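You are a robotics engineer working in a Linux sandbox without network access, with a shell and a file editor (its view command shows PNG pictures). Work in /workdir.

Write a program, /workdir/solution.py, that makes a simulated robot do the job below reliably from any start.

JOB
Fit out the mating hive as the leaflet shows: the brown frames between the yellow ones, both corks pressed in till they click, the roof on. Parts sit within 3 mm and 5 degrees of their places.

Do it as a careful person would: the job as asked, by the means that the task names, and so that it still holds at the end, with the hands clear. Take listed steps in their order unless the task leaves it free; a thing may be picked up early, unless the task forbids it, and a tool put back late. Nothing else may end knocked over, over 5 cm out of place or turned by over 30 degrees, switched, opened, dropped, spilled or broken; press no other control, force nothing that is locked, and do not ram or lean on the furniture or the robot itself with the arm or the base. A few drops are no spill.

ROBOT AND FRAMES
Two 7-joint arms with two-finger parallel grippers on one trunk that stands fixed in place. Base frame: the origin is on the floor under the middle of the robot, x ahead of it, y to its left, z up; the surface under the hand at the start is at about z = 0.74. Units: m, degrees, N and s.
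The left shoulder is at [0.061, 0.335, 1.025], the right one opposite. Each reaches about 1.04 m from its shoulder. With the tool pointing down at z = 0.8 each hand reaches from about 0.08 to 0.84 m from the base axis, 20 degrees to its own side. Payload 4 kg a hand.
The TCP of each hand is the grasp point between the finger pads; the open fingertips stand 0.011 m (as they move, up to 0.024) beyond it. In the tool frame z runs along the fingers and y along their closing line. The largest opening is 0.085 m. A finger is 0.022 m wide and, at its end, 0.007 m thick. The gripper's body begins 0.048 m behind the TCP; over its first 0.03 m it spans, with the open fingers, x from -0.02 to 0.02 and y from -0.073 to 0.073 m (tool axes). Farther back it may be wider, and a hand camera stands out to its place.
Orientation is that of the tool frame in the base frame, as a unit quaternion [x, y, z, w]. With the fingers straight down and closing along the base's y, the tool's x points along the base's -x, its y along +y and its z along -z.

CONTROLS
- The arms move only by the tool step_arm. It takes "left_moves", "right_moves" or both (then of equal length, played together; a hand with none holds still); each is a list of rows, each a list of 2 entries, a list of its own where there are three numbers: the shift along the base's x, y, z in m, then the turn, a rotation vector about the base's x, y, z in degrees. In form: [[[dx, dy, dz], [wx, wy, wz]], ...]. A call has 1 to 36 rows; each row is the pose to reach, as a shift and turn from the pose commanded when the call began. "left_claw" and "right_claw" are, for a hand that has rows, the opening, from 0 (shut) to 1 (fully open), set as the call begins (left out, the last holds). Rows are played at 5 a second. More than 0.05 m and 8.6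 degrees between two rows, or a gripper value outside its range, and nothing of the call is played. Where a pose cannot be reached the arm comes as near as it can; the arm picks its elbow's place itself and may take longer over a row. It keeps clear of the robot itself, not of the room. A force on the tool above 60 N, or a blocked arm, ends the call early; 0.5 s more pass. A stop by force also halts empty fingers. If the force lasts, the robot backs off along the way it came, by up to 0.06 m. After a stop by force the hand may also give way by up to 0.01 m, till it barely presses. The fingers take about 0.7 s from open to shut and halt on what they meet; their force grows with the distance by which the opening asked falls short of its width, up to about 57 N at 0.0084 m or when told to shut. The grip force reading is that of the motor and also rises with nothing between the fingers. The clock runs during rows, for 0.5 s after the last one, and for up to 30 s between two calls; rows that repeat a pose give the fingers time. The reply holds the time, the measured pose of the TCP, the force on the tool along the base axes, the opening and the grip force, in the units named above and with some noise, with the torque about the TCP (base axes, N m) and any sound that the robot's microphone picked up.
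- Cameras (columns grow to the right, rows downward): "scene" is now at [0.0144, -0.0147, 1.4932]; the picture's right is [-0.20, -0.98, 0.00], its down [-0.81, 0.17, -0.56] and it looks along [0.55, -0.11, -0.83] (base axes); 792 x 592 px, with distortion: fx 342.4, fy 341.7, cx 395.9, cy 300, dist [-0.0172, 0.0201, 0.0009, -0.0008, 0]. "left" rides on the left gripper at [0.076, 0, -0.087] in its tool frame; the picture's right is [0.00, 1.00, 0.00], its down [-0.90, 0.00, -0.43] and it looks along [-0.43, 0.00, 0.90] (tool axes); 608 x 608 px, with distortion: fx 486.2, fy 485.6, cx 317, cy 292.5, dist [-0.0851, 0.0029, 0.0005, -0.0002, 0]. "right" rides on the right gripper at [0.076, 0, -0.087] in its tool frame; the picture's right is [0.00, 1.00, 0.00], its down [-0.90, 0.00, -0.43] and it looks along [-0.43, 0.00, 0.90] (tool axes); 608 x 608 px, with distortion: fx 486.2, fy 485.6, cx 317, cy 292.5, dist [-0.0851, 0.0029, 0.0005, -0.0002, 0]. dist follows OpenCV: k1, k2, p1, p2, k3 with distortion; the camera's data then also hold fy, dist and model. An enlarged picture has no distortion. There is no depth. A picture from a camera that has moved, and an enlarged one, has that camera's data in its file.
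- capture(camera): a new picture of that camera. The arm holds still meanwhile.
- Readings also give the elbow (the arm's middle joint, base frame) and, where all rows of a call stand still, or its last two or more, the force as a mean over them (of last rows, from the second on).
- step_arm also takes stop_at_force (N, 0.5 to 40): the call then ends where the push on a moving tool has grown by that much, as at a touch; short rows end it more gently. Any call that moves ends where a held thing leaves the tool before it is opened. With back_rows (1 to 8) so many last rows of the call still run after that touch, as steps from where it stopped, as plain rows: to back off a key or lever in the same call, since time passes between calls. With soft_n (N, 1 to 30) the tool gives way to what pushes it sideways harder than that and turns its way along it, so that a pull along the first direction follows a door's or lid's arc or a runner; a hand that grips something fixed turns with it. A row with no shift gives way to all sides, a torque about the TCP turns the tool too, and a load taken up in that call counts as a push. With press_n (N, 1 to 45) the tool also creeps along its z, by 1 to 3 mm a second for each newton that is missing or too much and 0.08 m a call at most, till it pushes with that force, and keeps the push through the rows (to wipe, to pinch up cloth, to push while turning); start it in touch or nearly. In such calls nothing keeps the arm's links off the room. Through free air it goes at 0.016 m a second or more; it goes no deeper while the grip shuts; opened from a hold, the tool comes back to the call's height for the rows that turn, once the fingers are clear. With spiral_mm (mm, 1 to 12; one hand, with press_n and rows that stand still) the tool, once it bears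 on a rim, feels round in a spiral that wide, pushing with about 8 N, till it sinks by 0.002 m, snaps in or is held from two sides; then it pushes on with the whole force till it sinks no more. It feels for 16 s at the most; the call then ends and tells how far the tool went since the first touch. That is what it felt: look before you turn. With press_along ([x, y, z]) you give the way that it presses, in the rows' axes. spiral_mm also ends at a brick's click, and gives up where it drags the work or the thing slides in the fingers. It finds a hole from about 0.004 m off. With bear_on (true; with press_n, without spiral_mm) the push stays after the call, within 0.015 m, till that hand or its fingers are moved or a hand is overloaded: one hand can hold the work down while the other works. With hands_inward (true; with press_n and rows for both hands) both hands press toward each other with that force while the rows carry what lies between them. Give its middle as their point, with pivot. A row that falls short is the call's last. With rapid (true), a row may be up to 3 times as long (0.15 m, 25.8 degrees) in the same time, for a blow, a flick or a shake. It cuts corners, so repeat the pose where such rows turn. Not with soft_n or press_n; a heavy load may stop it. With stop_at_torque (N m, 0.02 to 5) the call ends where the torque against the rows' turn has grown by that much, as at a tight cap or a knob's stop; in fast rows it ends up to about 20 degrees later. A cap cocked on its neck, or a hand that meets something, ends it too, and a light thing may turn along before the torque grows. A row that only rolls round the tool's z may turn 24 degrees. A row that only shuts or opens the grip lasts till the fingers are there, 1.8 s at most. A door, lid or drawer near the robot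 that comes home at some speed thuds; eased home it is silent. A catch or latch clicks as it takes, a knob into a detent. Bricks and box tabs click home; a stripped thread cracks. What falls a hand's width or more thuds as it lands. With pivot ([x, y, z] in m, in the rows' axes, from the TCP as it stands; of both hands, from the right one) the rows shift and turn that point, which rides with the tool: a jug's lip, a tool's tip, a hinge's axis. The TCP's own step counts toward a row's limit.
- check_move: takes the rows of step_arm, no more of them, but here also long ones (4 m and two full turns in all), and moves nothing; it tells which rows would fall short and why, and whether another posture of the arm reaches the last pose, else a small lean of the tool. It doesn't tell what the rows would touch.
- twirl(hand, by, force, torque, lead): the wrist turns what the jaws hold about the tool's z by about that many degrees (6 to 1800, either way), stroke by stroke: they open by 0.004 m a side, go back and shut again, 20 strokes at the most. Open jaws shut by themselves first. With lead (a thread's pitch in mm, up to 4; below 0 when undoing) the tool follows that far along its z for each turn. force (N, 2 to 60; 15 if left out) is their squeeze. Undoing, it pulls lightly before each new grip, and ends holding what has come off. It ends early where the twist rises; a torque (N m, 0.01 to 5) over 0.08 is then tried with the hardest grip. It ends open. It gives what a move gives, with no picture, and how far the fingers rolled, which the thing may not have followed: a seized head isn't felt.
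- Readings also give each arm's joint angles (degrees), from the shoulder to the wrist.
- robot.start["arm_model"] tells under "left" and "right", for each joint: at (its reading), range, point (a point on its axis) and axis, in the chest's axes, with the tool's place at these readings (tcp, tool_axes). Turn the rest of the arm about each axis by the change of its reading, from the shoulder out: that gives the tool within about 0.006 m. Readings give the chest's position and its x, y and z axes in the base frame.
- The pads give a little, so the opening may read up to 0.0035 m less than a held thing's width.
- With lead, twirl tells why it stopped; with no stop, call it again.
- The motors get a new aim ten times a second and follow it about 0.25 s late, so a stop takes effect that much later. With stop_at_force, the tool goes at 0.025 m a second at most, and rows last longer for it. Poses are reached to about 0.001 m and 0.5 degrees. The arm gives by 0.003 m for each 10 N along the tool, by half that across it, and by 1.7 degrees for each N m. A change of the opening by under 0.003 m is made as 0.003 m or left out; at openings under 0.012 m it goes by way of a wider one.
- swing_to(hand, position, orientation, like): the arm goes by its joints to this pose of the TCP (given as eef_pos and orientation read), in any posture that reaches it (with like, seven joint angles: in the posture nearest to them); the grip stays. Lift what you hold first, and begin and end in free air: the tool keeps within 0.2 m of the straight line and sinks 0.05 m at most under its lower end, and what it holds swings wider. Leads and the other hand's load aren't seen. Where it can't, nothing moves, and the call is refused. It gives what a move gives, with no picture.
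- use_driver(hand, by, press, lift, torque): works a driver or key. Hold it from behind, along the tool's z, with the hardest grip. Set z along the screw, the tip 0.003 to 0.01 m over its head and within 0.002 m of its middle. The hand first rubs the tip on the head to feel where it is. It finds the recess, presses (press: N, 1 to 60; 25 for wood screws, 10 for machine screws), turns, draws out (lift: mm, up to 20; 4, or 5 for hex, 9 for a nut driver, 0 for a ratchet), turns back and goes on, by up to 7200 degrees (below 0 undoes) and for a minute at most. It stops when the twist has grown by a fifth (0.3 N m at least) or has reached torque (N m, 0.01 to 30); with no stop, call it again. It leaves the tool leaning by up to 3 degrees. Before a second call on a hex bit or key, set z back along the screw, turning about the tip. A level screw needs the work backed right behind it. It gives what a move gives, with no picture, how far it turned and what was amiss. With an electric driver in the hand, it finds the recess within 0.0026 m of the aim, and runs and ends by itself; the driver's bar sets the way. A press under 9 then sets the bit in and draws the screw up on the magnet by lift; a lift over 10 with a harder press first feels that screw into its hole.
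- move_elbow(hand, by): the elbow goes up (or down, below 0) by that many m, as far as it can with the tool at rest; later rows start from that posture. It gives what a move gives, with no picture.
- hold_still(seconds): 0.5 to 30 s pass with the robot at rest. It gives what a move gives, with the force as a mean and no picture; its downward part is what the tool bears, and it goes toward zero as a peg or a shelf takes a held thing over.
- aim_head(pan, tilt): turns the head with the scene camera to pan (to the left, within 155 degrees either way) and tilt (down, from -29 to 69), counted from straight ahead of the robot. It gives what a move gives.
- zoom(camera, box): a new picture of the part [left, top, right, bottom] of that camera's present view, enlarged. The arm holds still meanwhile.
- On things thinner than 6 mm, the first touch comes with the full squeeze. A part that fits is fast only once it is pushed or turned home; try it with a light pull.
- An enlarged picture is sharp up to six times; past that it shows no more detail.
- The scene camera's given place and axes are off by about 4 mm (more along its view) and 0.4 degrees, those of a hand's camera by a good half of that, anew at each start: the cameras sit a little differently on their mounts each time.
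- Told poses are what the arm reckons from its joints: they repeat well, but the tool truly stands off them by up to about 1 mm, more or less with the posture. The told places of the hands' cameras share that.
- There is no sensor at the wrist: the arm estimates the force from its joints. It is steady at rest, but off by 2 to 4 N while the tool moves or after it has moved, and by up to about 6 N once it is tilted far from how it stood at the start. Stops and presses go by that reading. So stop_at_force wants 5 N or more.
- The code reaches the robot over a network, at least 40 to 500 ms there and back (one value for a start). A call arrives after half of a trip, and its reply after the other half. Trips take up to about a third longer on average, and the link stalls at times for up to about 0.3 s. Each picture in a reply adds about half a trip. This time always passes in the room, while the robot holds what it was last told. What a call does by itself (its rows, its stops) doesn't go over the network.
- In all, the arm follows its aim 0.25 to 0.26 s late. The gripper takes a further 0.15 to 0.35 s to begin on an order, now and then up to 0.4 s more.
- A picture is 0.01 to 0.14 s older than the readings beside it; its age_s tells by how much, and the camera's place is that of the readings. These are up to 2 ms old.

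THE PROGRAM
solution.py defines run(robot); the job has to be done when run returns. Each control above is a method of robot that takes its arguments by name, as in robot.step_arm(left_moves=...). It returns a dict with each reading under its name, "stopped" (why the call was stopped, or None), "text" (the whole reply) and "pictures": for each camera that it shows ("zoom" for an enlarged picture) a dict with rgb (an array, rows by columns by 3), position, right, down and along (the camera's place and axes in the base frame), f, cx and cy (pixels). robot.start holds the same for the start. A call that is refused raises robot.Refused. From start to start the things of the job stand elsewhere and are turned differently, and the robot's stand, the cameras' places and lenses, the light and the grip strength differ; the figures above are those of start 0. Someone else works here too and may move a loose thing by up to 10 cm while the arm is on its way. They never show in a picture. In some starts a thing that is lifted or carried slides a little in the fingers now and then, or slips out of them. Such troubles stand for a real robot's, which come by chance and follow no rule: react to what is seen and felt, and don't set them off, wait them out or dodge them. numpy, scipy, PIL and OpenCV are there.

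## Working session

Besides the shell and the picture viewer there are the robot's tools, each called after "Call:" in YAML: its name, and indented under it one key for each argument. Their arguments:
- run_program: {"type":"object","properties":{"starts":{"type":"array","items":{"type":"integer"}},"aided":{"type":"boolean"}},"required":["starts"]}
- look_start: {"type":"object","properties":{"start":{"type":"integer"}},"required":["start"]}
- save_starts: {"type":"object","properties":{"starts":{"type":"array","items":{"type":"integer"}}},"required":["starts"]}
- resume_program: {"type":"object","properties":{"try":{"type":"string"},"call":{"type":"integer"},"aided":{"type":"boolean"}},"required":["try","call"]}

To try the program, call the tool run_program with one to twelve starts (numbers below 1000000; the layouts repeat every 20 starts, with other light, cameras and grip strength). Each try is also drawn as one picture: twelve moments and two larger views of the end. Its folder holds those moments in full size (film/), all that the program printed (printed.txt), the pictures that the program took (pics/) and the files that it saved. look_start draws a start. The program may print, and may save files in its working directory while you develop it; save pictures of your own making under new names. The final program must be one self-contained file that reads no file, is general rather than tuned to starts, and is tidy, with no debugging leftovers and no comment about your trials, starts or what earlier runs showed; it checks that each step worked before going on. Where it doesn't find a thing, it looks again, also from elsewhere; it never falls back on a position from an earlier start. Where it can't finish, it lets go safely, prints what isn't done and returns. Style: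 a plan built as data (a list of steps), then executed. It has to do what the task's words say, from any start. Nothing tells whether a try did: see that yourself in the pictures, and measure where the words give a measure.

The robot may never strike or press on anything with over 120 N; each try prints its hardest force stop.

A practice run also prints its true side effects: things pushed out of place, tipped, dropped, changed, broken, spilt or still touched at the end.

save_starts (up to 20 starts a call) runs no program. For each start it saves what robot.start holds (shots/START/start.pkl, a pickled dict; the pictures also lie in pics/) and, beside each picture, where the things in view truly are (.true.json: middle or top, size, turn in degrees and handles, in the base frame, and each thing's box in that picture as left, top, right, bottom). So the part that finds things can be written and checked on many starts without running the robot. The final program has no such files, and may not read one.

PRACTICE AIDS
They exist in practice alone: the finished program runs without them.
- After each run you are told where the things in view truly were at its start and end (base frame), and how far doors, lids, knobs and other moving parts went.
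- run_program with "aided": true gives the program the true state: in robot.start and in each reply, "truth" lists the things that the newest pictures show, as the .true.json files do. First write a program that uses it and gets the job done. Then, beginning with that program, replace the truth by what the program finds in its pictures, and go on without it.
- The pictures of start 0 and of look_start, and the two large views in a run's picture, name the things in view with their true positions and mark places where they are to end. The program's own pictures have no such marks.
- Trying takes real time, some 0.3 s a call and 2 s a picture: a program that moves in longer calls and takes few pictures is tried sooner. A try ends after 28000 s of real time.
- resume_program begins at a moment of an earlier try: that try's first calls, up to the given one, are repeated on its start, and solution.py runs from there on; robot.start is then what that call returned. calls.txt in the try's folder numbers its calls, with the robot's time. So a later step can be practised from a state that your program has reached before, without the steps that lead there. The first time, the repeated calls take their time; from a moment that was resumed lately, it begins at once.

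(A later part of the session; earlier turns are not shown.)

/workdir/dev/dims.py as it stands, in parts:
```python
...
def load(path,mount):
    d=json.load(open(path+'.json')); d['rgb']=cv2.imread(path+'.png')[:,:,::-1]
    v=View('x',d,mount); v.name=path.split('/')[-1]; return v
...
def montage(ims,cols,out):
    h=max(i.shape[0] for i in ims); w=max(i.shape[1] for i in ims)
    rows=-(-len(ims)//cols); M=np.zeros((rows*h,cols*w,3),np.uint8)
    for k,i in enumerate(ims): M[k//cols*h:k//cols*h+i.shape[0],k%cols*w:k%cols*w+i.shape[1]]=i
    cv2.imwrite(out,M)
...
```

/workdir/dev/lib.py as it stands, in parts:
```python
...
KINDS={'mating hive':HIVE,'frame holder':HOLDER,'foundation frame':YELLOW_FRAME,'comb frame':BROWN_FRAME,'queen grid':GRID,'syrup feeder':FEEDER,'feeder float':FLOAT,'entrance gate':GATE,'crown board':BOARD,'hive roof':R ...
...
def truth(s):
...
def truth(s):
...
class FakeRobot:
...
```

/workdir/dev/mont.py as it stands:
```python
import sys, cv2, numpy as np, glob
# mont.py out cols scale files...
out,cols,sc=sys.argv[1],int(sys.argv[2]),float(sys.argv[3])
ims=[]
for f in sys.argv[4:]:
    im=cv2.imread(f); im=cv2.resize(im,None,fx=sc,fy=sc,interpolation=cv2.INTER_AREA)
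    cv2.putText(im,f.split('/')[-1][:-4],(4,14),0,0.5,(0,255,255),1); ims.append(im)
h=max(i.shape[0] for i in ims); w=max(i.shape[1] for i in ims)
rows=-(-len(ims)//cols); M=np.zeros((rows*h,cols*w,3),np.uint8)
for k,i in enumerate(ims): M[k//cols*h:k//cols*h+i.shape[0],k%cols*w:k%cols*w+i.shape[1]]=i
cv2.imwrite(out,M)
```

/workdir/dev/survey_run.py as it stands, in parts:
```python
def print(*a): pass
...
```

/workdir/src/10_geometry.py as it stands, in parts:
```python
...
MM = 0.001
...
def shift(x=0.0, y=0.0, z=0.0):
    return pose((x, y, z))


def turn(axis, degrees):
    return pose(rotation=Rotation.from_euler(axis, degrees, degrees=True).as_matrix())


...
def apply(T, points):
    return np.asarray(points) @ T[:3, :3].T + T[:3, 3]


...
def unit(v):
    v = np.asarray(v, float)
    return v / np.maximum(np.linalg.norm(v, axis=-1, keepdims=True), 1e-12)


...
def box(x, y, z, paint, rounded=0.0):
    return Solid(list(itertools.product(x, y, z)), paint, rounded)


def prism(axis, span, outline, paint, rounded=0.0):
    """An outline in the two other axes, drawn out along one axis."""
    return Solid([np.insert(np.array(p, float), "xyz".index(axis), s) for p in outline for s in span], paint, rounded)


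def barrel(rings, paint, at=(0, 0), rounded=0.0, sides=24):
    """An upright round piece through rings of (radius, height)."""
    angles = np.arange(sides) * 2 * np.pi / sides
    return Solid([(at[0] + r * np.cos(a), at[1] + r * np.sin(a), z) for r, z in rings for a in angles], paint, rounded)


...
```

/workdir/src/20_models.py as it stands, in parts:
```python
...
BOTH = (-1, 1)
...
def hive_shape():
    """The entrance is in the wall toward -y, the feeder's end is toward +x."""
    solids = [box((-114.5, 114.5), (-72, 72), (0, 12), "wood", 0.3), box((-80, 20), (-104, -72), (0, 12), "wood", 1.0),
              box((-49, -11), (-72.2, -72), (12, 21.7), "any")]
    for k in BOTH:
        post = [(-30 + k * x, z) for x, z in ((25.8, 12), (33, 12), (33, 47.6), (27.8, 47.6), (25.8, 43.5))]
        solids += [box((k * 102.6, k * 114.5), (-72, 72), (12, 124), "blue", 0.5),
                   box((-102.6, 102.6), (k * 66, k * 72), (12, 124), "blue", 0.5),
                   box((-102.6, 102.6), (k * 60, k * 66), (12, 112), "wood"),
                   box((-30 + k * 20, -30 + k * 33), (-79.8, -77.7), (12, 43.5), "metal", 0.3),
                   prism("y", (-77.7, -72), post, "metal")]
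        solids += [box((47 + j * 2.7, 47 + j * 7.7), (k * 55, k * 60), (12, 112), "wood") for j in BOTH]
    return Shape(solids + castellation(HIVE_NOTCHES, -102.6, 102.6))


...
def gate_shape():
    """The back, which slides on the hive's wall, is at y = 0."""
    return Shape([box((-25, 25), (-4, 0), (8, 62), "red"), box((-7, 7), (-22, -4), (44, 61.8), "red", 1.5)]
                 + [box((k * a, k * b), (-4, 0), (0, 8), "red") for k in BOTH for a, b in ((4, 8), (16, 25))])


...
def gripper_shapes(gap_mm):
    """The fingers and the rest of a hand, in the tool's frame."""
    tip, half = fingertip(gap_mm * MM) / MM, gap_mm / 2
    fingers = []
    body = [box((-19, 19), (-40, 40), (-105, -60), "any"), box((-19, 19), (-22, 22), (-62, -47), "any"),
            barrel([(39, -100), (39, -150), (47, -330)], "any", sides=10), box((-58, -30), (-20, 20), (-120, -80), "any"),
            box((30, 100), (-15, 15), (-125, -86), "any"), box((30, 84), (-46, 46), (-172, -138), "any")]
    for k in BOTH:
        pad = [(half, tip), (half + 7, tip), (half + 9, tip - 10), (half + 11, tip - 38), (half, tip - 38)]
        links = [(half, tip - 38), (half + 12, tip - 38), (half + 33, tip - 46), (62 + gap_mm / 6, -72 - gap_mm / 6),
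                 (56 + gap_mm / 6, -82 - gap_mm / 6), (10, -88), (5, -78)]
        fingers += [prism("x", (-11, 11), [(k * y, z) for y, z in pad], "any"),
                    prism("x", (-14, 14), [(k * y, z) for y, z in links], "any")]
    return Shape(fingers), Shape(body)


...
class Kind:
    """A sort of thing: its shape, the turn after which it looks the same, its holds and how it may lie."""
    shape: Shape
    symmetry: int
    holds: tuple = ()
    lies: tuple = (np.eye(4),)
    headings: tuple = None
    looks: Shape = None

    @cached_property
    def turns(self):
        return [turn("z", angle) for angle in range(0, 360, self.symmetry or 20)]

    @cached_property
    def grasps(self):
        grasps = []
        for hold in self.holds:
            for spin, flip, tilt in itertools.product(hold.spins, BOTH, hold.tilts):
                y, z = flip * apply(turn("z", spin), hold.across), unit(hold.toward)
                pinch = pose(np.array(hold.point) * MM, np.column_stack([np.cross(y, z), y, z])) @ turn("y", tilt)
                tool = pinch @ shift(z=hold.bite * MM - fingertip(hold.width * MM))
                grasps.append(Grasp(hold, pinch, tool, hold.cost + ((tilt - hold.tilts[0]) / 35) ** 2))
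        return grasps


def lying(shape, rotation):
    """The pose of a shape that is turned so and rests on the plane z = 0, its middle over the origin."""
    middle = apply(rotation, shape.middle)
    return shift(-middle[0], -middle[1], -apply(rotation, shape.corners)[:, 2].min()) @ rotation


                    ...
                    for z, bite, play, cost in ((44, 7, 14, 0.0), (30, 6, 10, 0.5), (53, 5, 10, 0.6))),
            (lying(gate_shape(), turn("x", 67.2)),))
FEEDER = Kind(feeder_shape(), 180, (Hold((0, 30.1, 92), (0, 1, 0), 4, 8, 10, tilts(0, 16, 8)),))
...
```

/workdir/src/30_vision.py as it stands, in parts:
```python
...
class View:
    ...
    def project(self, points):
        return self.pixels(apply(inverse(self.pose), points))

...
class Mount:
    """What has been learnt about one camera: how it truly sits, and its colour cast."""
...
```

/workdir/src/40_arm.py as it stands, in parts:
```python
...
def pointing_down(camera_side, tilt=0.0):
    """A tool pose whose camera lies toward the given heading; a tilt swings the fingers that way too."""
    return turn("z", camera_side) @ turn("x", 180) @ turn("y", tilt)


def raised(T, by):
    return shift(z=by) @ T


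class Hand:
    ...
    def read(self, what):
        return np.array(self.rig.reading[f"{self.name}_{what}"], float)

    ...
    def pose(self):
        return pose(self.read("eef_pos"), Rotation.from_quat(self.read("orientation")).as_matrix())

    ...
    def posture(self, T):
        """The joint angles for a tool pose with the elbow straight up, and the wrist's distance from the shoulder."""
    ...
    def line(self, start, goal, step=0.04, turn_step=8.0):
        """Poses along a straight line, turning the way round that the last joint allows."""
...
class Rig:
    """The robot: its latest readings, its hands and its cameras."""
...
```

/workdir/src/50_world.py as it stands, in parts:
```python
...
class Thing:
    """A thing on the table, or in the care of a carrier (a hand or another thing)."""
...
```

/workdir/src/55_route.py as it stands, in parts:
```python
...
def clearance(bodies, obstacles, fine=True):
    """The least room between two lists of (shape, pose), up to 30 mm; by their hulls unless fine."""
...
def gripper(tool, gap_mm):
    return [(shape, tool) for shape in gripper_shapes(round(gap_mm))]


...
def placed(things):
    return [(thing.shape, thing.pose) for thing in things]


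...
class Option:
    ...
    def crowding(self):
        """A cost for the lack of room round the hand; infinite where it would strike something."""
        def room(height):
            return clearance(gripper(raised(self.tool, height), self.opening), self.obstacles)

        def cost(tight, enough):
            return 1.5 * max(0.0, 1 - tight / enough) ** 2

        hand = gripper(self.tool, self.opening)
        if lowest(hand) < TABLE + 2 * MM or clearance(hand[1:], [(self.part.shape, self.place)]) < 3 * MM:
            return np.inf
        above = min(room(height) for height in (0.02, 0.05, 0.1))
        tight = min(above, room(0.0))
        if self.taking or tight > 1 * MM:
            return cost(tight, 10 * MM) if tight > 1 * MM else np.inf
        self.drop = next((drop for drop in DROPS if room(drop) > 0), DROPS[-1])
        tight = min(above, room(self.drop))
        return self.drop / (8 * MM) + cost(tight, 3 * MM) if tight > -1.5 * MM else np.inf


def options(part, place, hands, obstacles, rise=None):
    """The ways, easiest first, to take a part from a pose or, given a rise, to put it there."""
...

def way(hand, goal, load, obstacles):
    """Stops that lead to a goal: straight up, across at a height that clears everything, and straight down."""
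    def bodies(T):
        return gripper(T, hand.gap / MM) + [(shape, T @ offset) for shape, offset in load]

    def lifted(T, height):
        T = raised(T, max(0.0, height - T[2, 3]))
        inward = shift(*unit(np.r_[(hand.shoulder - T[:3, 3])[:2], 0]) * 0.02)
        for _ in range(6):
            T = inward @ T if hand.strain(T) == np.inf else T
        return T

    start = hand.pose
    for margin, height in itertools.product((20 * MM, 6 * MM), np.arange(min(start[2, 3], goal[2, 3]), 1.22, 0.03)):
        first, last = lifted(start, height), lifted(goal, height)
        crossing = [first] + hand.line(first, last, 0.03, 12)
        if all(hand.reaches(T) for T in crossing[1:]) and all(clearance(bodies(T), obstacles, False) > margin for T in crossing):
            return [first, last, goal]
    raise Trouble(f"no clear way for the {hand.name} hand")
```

```bash
cd /workdir; cat > /tmp/t.py <<'E'
exec(open('/workdir/dev/lib.py').read())
ims=[]
for f,gap,p,phi in (('grip0',85,(0.5008,0.1499,1.0492),0),('grip1',85,(0.5004,0.1496,1.05),90),('grip2',26,(0.4995,0.1504,1.0504),90)):
    v=load('/workdir/geo/'+f,Mount()); T=pose(p)@pointing_down(phi)
    sc=2.6; im=cv2.resize(np.clip(255*(v.rgb[:,:,::-1]/255)**0.6,0,255).astype(np.uint8),None,fx=sc,fy=sc,interpolation=cv2.INTER_CUBIC)
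    for sh,col in zip(gripper_shapes(gap),((0,255,0),(0,255,255))):
        for a,b,_,_ in sh.edges:
            q=(v.project(apply(T,np.array([a,b])))+.5)*sc-.5; cv2.line(im,tuple(q[0].astype(int)),tuple(q[1].astype(int)),col,1,cv2.LINE_AA)
    ims.append(im[220:1100,480:1140][::-1,::-1])
montage(ims,3,'/tmp/m1.png')
E
python /tmp/t.py; python dev/mont.py /tmp/m2.png 3 1.0 survey/14/017_left.png survey/16/017_left.png survey/19/017_left.png
```

```text
(no output)
```

View /tmp/m1.png

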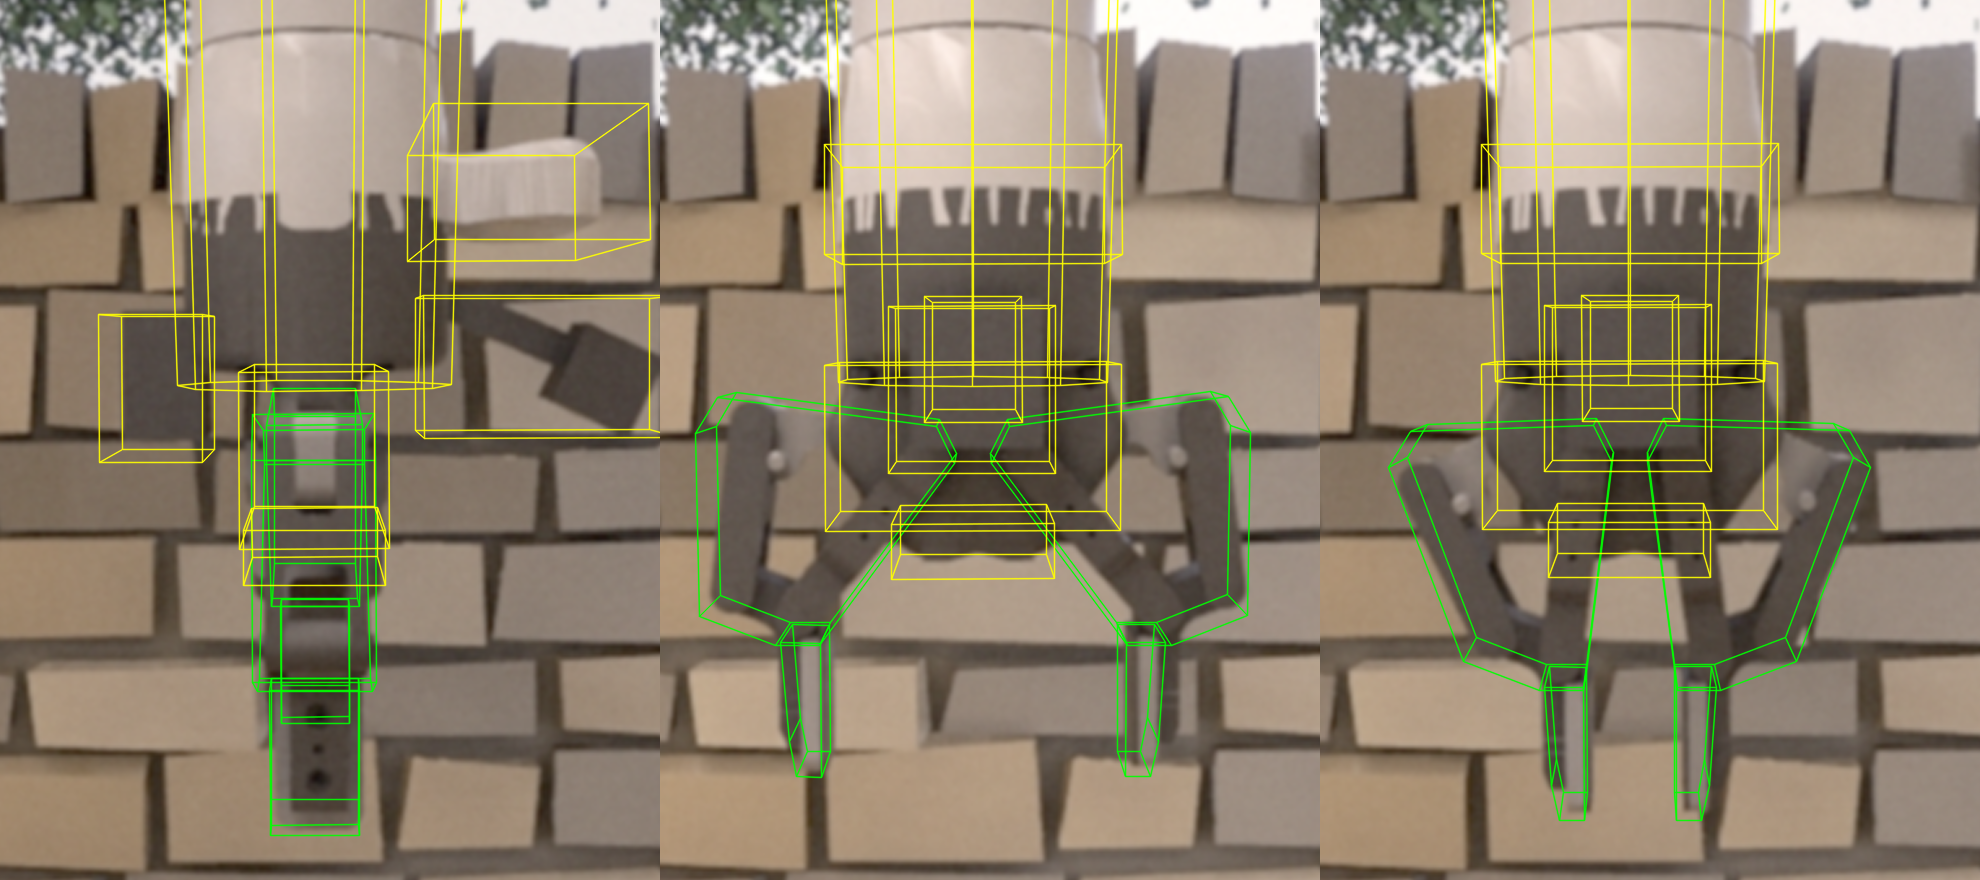

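View /tmp/m2.png

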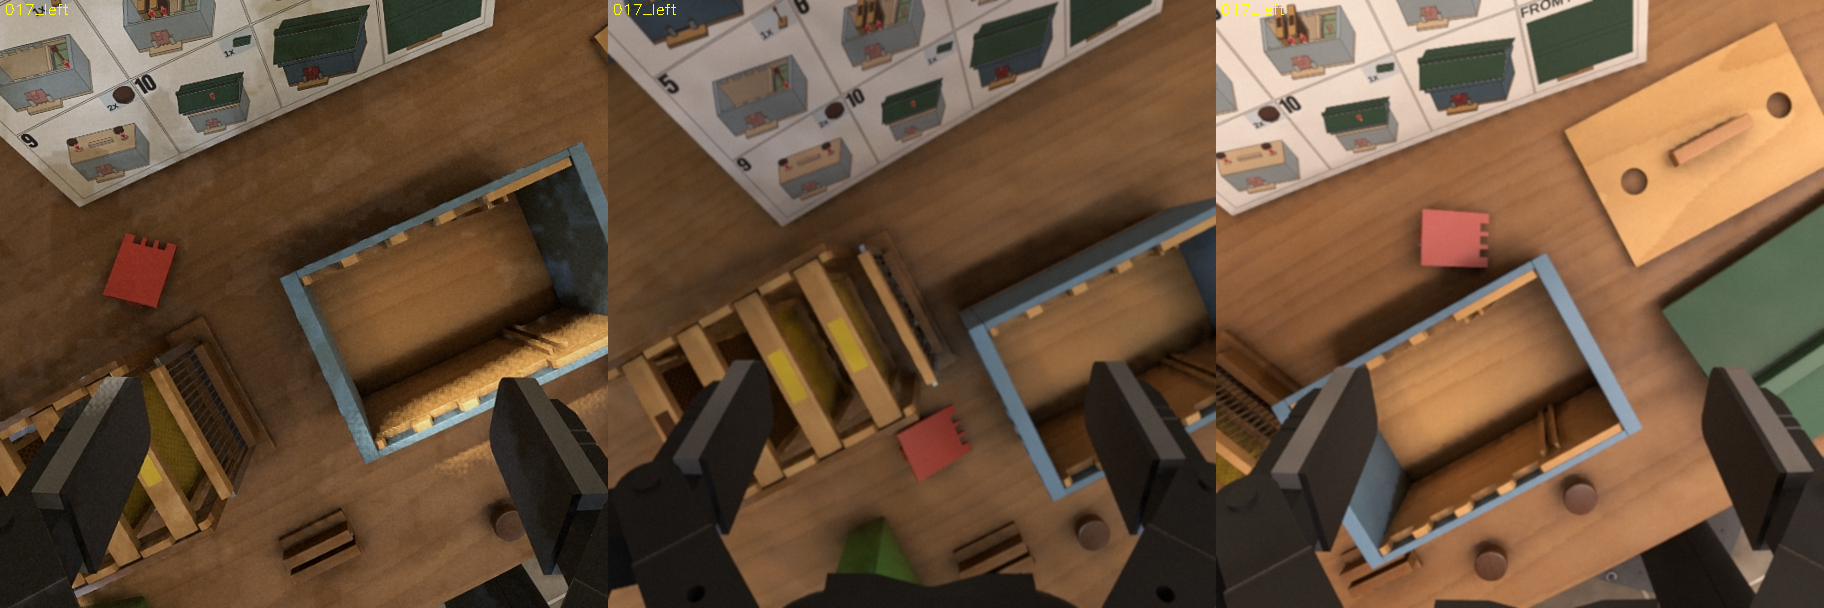

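```bash
cd /workdir; python - <<'E'
s=open('/workdir/src/20_models.py').read()
a=s.index('    body = [box((-19, 19), (-40, 40)'); b=s.index('    for k in BOTH:\n        pad =')
s=s[:a]+'''    body = [box((-19, 19), (-39, 39), (-105, -62), "any"), box((-19, 19), (-22, 22), (-62, -47), "any"),
            barrel([(39, -102), (39, -150), (47, -330)], "any", sides=10), box((-54, -30), (-19, 19), (-121, -84), "any"),
            prism("y", (-14, 14), [(61, -97), (88, -85), (98, -107), (72, -120)], "any"),
            box((30, 70), (-8, 8), (-127, -104), "any"), box((30, 80), (-46, 46), (-172, -142), "any")]
'''+s[b:]
s=s.replace('''    looks: Shape = None
''','''    looks: Shape = None
    back: tuple = None
''').replace('''(lying(gate_shape(), turn("x", 67.2)),))''','''(lying(gate_shape(), turn("x", 67.2)),), back=(0, 0, 36))''')
open('/workdir/src/20_models.py','w').write(s)
s=open('/workdir/src/55_route.py').read()
s=s.replace('''        above = min(room(height) for height in (0.02, 0.05, 0.1))
        tight = min(above, room(0.0))
''','''        tight = room(0.0)
        if self.taking and tight < 1 * MM:
            return np.inf
        above = min(room(height) for height in (0.02, 0.05, 0.1))
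        tight = min(above, tight)
''')
s=s.replace('''def way(hand, goal''','''def into_the_open(part, hands, obstacles):
    """How shut fingertips can draw a flat thing out of a tight spot: the hand, its touching pose and the shift."""
    touch = apply(part.pose, np.array(part.kind.back) * MM)
    downhill = -part.pose[:2, 2]
    fingers = gripper_shapes(0)[0]
    stances = []
    for hand, lean, bearing, spin in itertools.product(hands, (0, 8, 16, 24, 32), range(0, 360, 30), range(0, 360, 30)):
        T = turn("z", bearing) @ turn("y", lean) @ pointing_down(spin - bearing)
        tip = apply(T, fingers.corners)
        tip = tip[tip @ part.pose[:3, 1] < (tip @ part.pose[:3, 1]).min() + 1 * MM].mean(0)
        T = pose(touch - tip) @ T
        strain = max(hand.strain(T), hand.strain(raised(T, 0.12))) + lean / 40
        if strain < np.inf and (lean or not bearing):
            stances.append((strain, hand, T))
    stances = [(hand, T) for _, hand, T in sorted(stances, key=lambda stance: stance[0])
               if all(clearance(gripper(raised(T, h), 0), obstacles) > 3 * MM for h in (0, 0.03, 0.08))]
    for length, bearing in itertools.product((0.03, 0.06, 0.09, 0.12, 0.15), range(0, 360, 20)):
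        along = turn("z", bearing)[:3, 0]
        steps = [pose(along * part_way) for part_way in np.arange(length, 0, -0.015)]
        if along[:2] @ unit(downhill) > 0.9 or any(clearance([(part.shape, S @ part.pose)], obstacles) < 6 * MM for S in steps):
            continue
        takes = options(part, steps[0] @ part.pose, hands, obstacles)
        if any(take.strain + take.crowding < 1.8 for take in takes if take.strain < 1.8):
            for hand, T in stances:
                if all(hand.strain(S @ T) < np.inf and clearance(gripper(S @ T, 0), obstacles) > 3 * MM for S in steps):
                    return hand, T, steps[0]
    return None


def way(hand, goal''')
open('/workdir/src/55_route.py','w').write(s)
E
cat > /tmp/t.py <<'E'
exec(open('/workdir/dev/lib.py').read())
for s in map(int,sys.argv[1:]):
    rb=FakeRobot(); rb.start=pickle.load(open(f'/workdir/shots/{s}/start.pkl','rb')); rig=Rig(rb)
    th=[]
    for t in truth(s):
        o=Thing(t.name,KINDS[t.name]); o.offset=t.pose; th.append(o)
    N=lambda n:[t for t in th if t.name==n]
    p=N('entrance gate')[0]; H=N('mating hive')[0]
    oth=[t for t in th if t is not p]; ob=placed(oth); t0=time.time()
    takes=options(p,p.pose,rig.hands,ob)
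    print(s,'best take',min([o.strain+o.crowding for o in takes],default=99),time.time()-t0); t0=time.time()
    r=into_the_open(p,rig.hands,ob); print(time.time()-t0, r and (r[0].name,r[0].posture(r[1]),r[1][:3,2].round(2),r[1][:3,0].round(2),r[2][:3,3].round(3),clearance(gripper(r[1],0),ob)))
E
export OMP_NUM_THREADS=1 OPENBLAS_NUM_THREADS=1
time (python /tmp/t.py 14 19 0 > /tmp/a.txt 2>&1 & python /tmp/t.py 16 10 > /tmp/b.txt 2>&1; wait); cat /tmp/a.txt /tmp/b.txt
```

```text
14 best take inf 0.34180378913879395
0.5449697971343994 ('left', (array([ 10.19606904,  67.57862702,   0.        ,  42.04249998, -13.97987527,  60.63584766,  55.64463592]), np.float64(0.6872398792594084)), array([ 0.14, -0.24, -0.96]), array([ 0.48, -0.83,  0.28]), array([0.03, 0.  , 0.  ]), np.float64(0.004780880580747798))
19 best take inf 0.17867827415466309
2.512599468231201 None
0 best take 2.036960090840133 0.1726086139678955
0.800584077835083 ('left', (array([18.2487081 , 60.05742438,  0.        , 63.4170474 , 13.06235842, 34.30097656, 32.38668229]), np.float64(0.6278739479052465)), array([ 0.41, -0.  , -0.91]), array([ 0.46, -0.87,  0.2 ]), array([-0.015,  0.026,  0.   ]), 0.03)
16 best take 2.82093323040007 1.4266138076782227
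5.545117378234863 ('left', (array([ 29.96049727,  49.69924103,   0.        ,  81.50844752,   0.        ,  48.79231146, 120.03950273]), np.float64(0.5611740793407933)), array([-0.,  0., -1.]), array([-0.87, -0.5 ,  0.  ]), array([-0.015,  0.026,  0.   ]), np.float64(0.005614382748719088))
10 best take 0.43579695060493906 0.3226480484008789
0.7064216136932373 ('right', (array([18.42942772, 60.27490578, -0.        , 60.21152522, -4.57198207, 43.91377902, 14.43071178]), np.float64(0.638175495420262)), array([ 0.24,  0.14, -0.96]), array([0.83, 0.48, 0.28]), array([0.03, 0.  , 0.  ]), np.float64(0.0065007921500669225))
real	0m8.483s
user	0m13.186s
sys	0m0.148s
```

```bash
cd /workdir && ls -la . src dev && wc -l src/*.py && cat src/10_geometry.py
```

```text
.:
total 88
drwxr-xr-x 10 agent agent  4096 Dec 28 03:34 .
drwxr-xr-x 22 root  root   4096 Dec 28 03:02 ..
drwxr-xr-x  2 agent agent  4096 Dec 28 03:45 dev
drwxr-xr-x  2 agent agent  4096 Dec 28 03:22 geo
drwxr-xr-x  2 agent agent  4096 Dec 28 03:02 pics
drwxr-xr-x 18 agent agent  4096 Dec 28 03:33 runs
drwxr-xr-x 22 agent agent  4096 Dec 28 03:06 shots
-rw-r--r--  1 agent agent 44994 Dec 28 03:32 solution.py
drwxr-xr-x  2 agent agent  4096 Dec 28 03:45 src
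drwxr-xr-x  3 agent agent  4096 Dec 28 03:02 start0
drwxr-xr-x 14 agent agent  4096 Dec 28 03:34 survey

dev:
total 72
drwxr-xr-x  2 agent agent 4096 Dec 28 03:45 .
drwxr-xr-x 10 agent agent 4096 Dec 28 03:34 ..
-rw-r--r--  1 agent agent 4063 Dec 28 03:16 dims.py
-rw-r--r--  1 agent agent 1739 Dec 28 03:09 explib.py
-rw-r--r--  1 agent agent  256 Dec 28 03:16 hive_pose.npy
-rw-r--r--  1 agent agent 2868 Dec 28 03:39 lib.py
-rw-r--r--  1 agent agent 2293 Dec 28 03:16 m_hive.py
-rw-r--r--  1 agent agent 1303 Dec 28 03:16 m_hive2.py
-rw-r--r--  1 agent agent 2709 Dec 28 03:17 m_parts.py
-rw-r--r--  1 agent agent 2820 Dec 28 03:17 m_parts2.py
-rw-r--r--  1 agent agent 3785 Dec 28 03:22 m_parts3.py
-rw-r--r--  1 agent agent  568 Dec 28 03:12 mont.py
-rw-r--r--  1 agent agent  256 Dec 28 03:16 mount_left.npy
-rw-r--r--  1 agent agent  344 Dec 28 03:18 name_pics.py
-rw-r--r--  1 agent agent 1208 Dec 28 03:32 survey_run.py
-rw-r--r--  1 agent agent 1738 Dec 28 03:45 t_plan.py
-rw-r--r--  1 agent agent 1626 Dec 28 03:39 t_search.py
-rw-r--r--  1 agent agent 1066 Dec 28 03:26 tints.py

src:
total 80
drwxr-xr-x  2 agent agent  4096 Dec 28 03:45 .
drwxr-xr-x 10 agent agent  4096 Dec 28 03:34 ..
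-rw-r--r--  1 agent agent  5359 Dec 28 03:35 10_geometry.py
-rw-r--r--  1 agent agent 11431 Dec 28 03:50 20_models.py
-rw-r--r--  1 agent agent 14559 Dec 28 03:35 30_vision.py
-rw-r--r--  1 agent agent  6946 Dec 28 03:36 35_search.py
-rw-r--r--  1 agent agent  8208 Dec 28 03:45 40_arm.py
-rw-r--r--  1 agent agent  4072 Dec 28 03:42 50_world.py
-rw-r--r--  1 agent agent  9827 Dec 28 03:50 55_route.py
  146 src/10_geometry.py
  244 src/20_models.py
  296 src/30_vision.py
  130 src/35_search.py
  168 src/40_arm.py
   88 src/50_world.py
  210 src/55_route.py
 1282 total
"""Fit out the mating hive as its leaflet shows.

Every thing is a small model of convex solids.  Things are found by matching these models to the
cameras' pictures, grasps are chosen by reach and clearance, and the plan at the end of this file is
carried out step by step, each step being checked by eye before the next one begins.
"""
import itertools
from dataclasses import dataclass, field
from functools import cached_property, lru_cache

import cv2
import numpy as np
from scipy.spatial import ConvexHull
from scipy.spatial.transform import Rotation

MM = 0.001
TABLE = 0.74
UP = np.array([0.0, 0.0, 1.0])


# ---------------------------------------------------------------------------------------------
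# Poses (4 x 4 matrices; lengths in m, angles in degrees)
# ---------------------------------------------------------------------------------------------

def pose(position=(0, 0, 0), rotation=None):
    T = np.eye(4)
    T[:3, 3] = position
    if rotation is not None:
        T[:3, :3] = rotation
    return T


def shift(x=0.0, y=0.0, z=0.0):
    return pose((x, y, z))


def turn(axis, degrees):
    return pose(rotation=Rotation.from_euler(axis, degrees, degrees=True).as_matrix())


def inverse(T):
    return pose(-T[:3, :3].T @ T[:3, 3], T[:3, :3].T)


def apply(T, points):
    return np.asarray(points) @ T[:3, :3].T + T[:3, 3]


def twist(T):
    """Shift and rotation vector (radians) of a pose, as six numbers."""
    return np.r_[T[:3, 3], Rotation.from_matrix(T[:3, :3]).as_rotvec()]


def untwist(six):
    return pose(six[:3], Rotation.from_rotvec(six[3:]).as_matrix())


def apart(A, B):
    """Distance and angle between two poses."""
    six = twist(inverse(A) @ B)
    return np.linalg.norm(six[:3]), np.degrees(np.linalg.norm(six[3:]))


def heading(vector):
    return np.degrees(np.arctan2(vector[1], vector[0]))


def wrap(degrees):
    return (degrees + 180.0) % 360.0 - 180.0


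def unit(v):
    v = np.asarray(v, float)
    return v / np.maximum(np.linalg.norm(v, axis=-1, keepdims=True), 1e-12)


# ---------------------------------------------------------------------------------------------
# Solids and shapes
# ---------------------------------------------------------------------------------------------

class Solid:
    """A convex piece of one paint, given by its corners in mm; its edges may be rounded."""

    def __init__(self, corners, paint, rounded=0.0):
        self.corners = np.array(corners, float) * MM
        self.paint = paint
        self.rounded = rounded * MM
        equations = ConvexHull(self.corners).equations
        self.planes = equations[np.sort(np.unique(equations.round(6) + 0.0, axis=0, return_index=True)[1])]
        on = np.abs(self.corners @ self.planes[:, :3].T + self.planes[:, 3]) < 1e-7
        self.edges = []
        for a, b in itertools.combinations(range(len(self.planes)), 2):
            ends = self.corners[on[:, a] & on[:, b]]
            if len(ends) == 2:
                self.edges.append([ends[0], ends[1], self.planes[a, :3], self.planes[b, :3]])

    def moved(self, T):
        return Solid(apply(T, self.corners) / MM, self.paint, self.rounded / MM)


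def box(x, y, z, paint, rounded=0.0):
    return Solid(list(itertools.product(x, y, z)), paint, rounded)


def prism(axis, span, outline, paint, rounded=0.0):
    """An outline in the two other axes, drawn out along one axis."""
    return Solid([np.insert(np.array(p, float), "xyz".index(axis), s) for p in outline for s in span], paint, rounded)


def barrel(rings, paint, at=(0, 0), rounded=0.0, sides=24):
    """An upright round piece through rings of (radius, height)."""
    angles = np.arange(sides) * 2 * np.pi / sides
    return Solid([(at[0] + r * np.cos(a), at[1] + r * np.sin(a), z) for r, z in rings for a in angles], paint, rounded)


class Shape:
    """The solids of one thing, in its own frame."""

    def __init__(self, solids):
        self.solids = solids
        self.edges = np.array([edge for s in solids for edge in s.edges])
        self.rounded = np.array([s.rounded for s in solids for _ in s.edges])
        self.corners = np.vstack([s.corners for s in solids])
        self.low, self.high = self.corners.min(0), self.corners.max(0)
        self.middle = (self.low + self.high) / 2
        self.radius = np.linalg.norm(self.corners - self.middle, axis=1).max()

    @cached_property
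    def skeleton(self):
        """Points along all edges, no more than 8 mm apart."""
        points = np.vstack([np.linspace(a, b, int(np.linalg.norm(b - a) / (8 * MM)) + 2) for a, b, _, _ in self.edges])
        return points[np.unique((points / (2 * MM)).round(), axis=0, return_index=True)[1]]

    @cached_property
    def hull(self):
        """Planes that enclose the whole shape."""
        normals = unit([n for n in itertools.product((-1, 0, 1), repeat=3) if any(n)])
        normals = np.vstack([normals, self.solids[0].planes[:, :3]]) if len(self.solids) == 1 else normals
        return np.c_[normals, -(self.corners @ normals.T).max(0)]

    def hull_distance(self, points):
        return (points @ self.hull[:, :3].T + self.hull[:, 3]).max(1)

    def distance(self, points):
        """A lower bound of each point's distance from the shape; below zero inside it."""
        return np.min([(points @ s.planes[:, :3].T + s.planes[:, 3]).max(1) for s in self.solids], axis=0)
```

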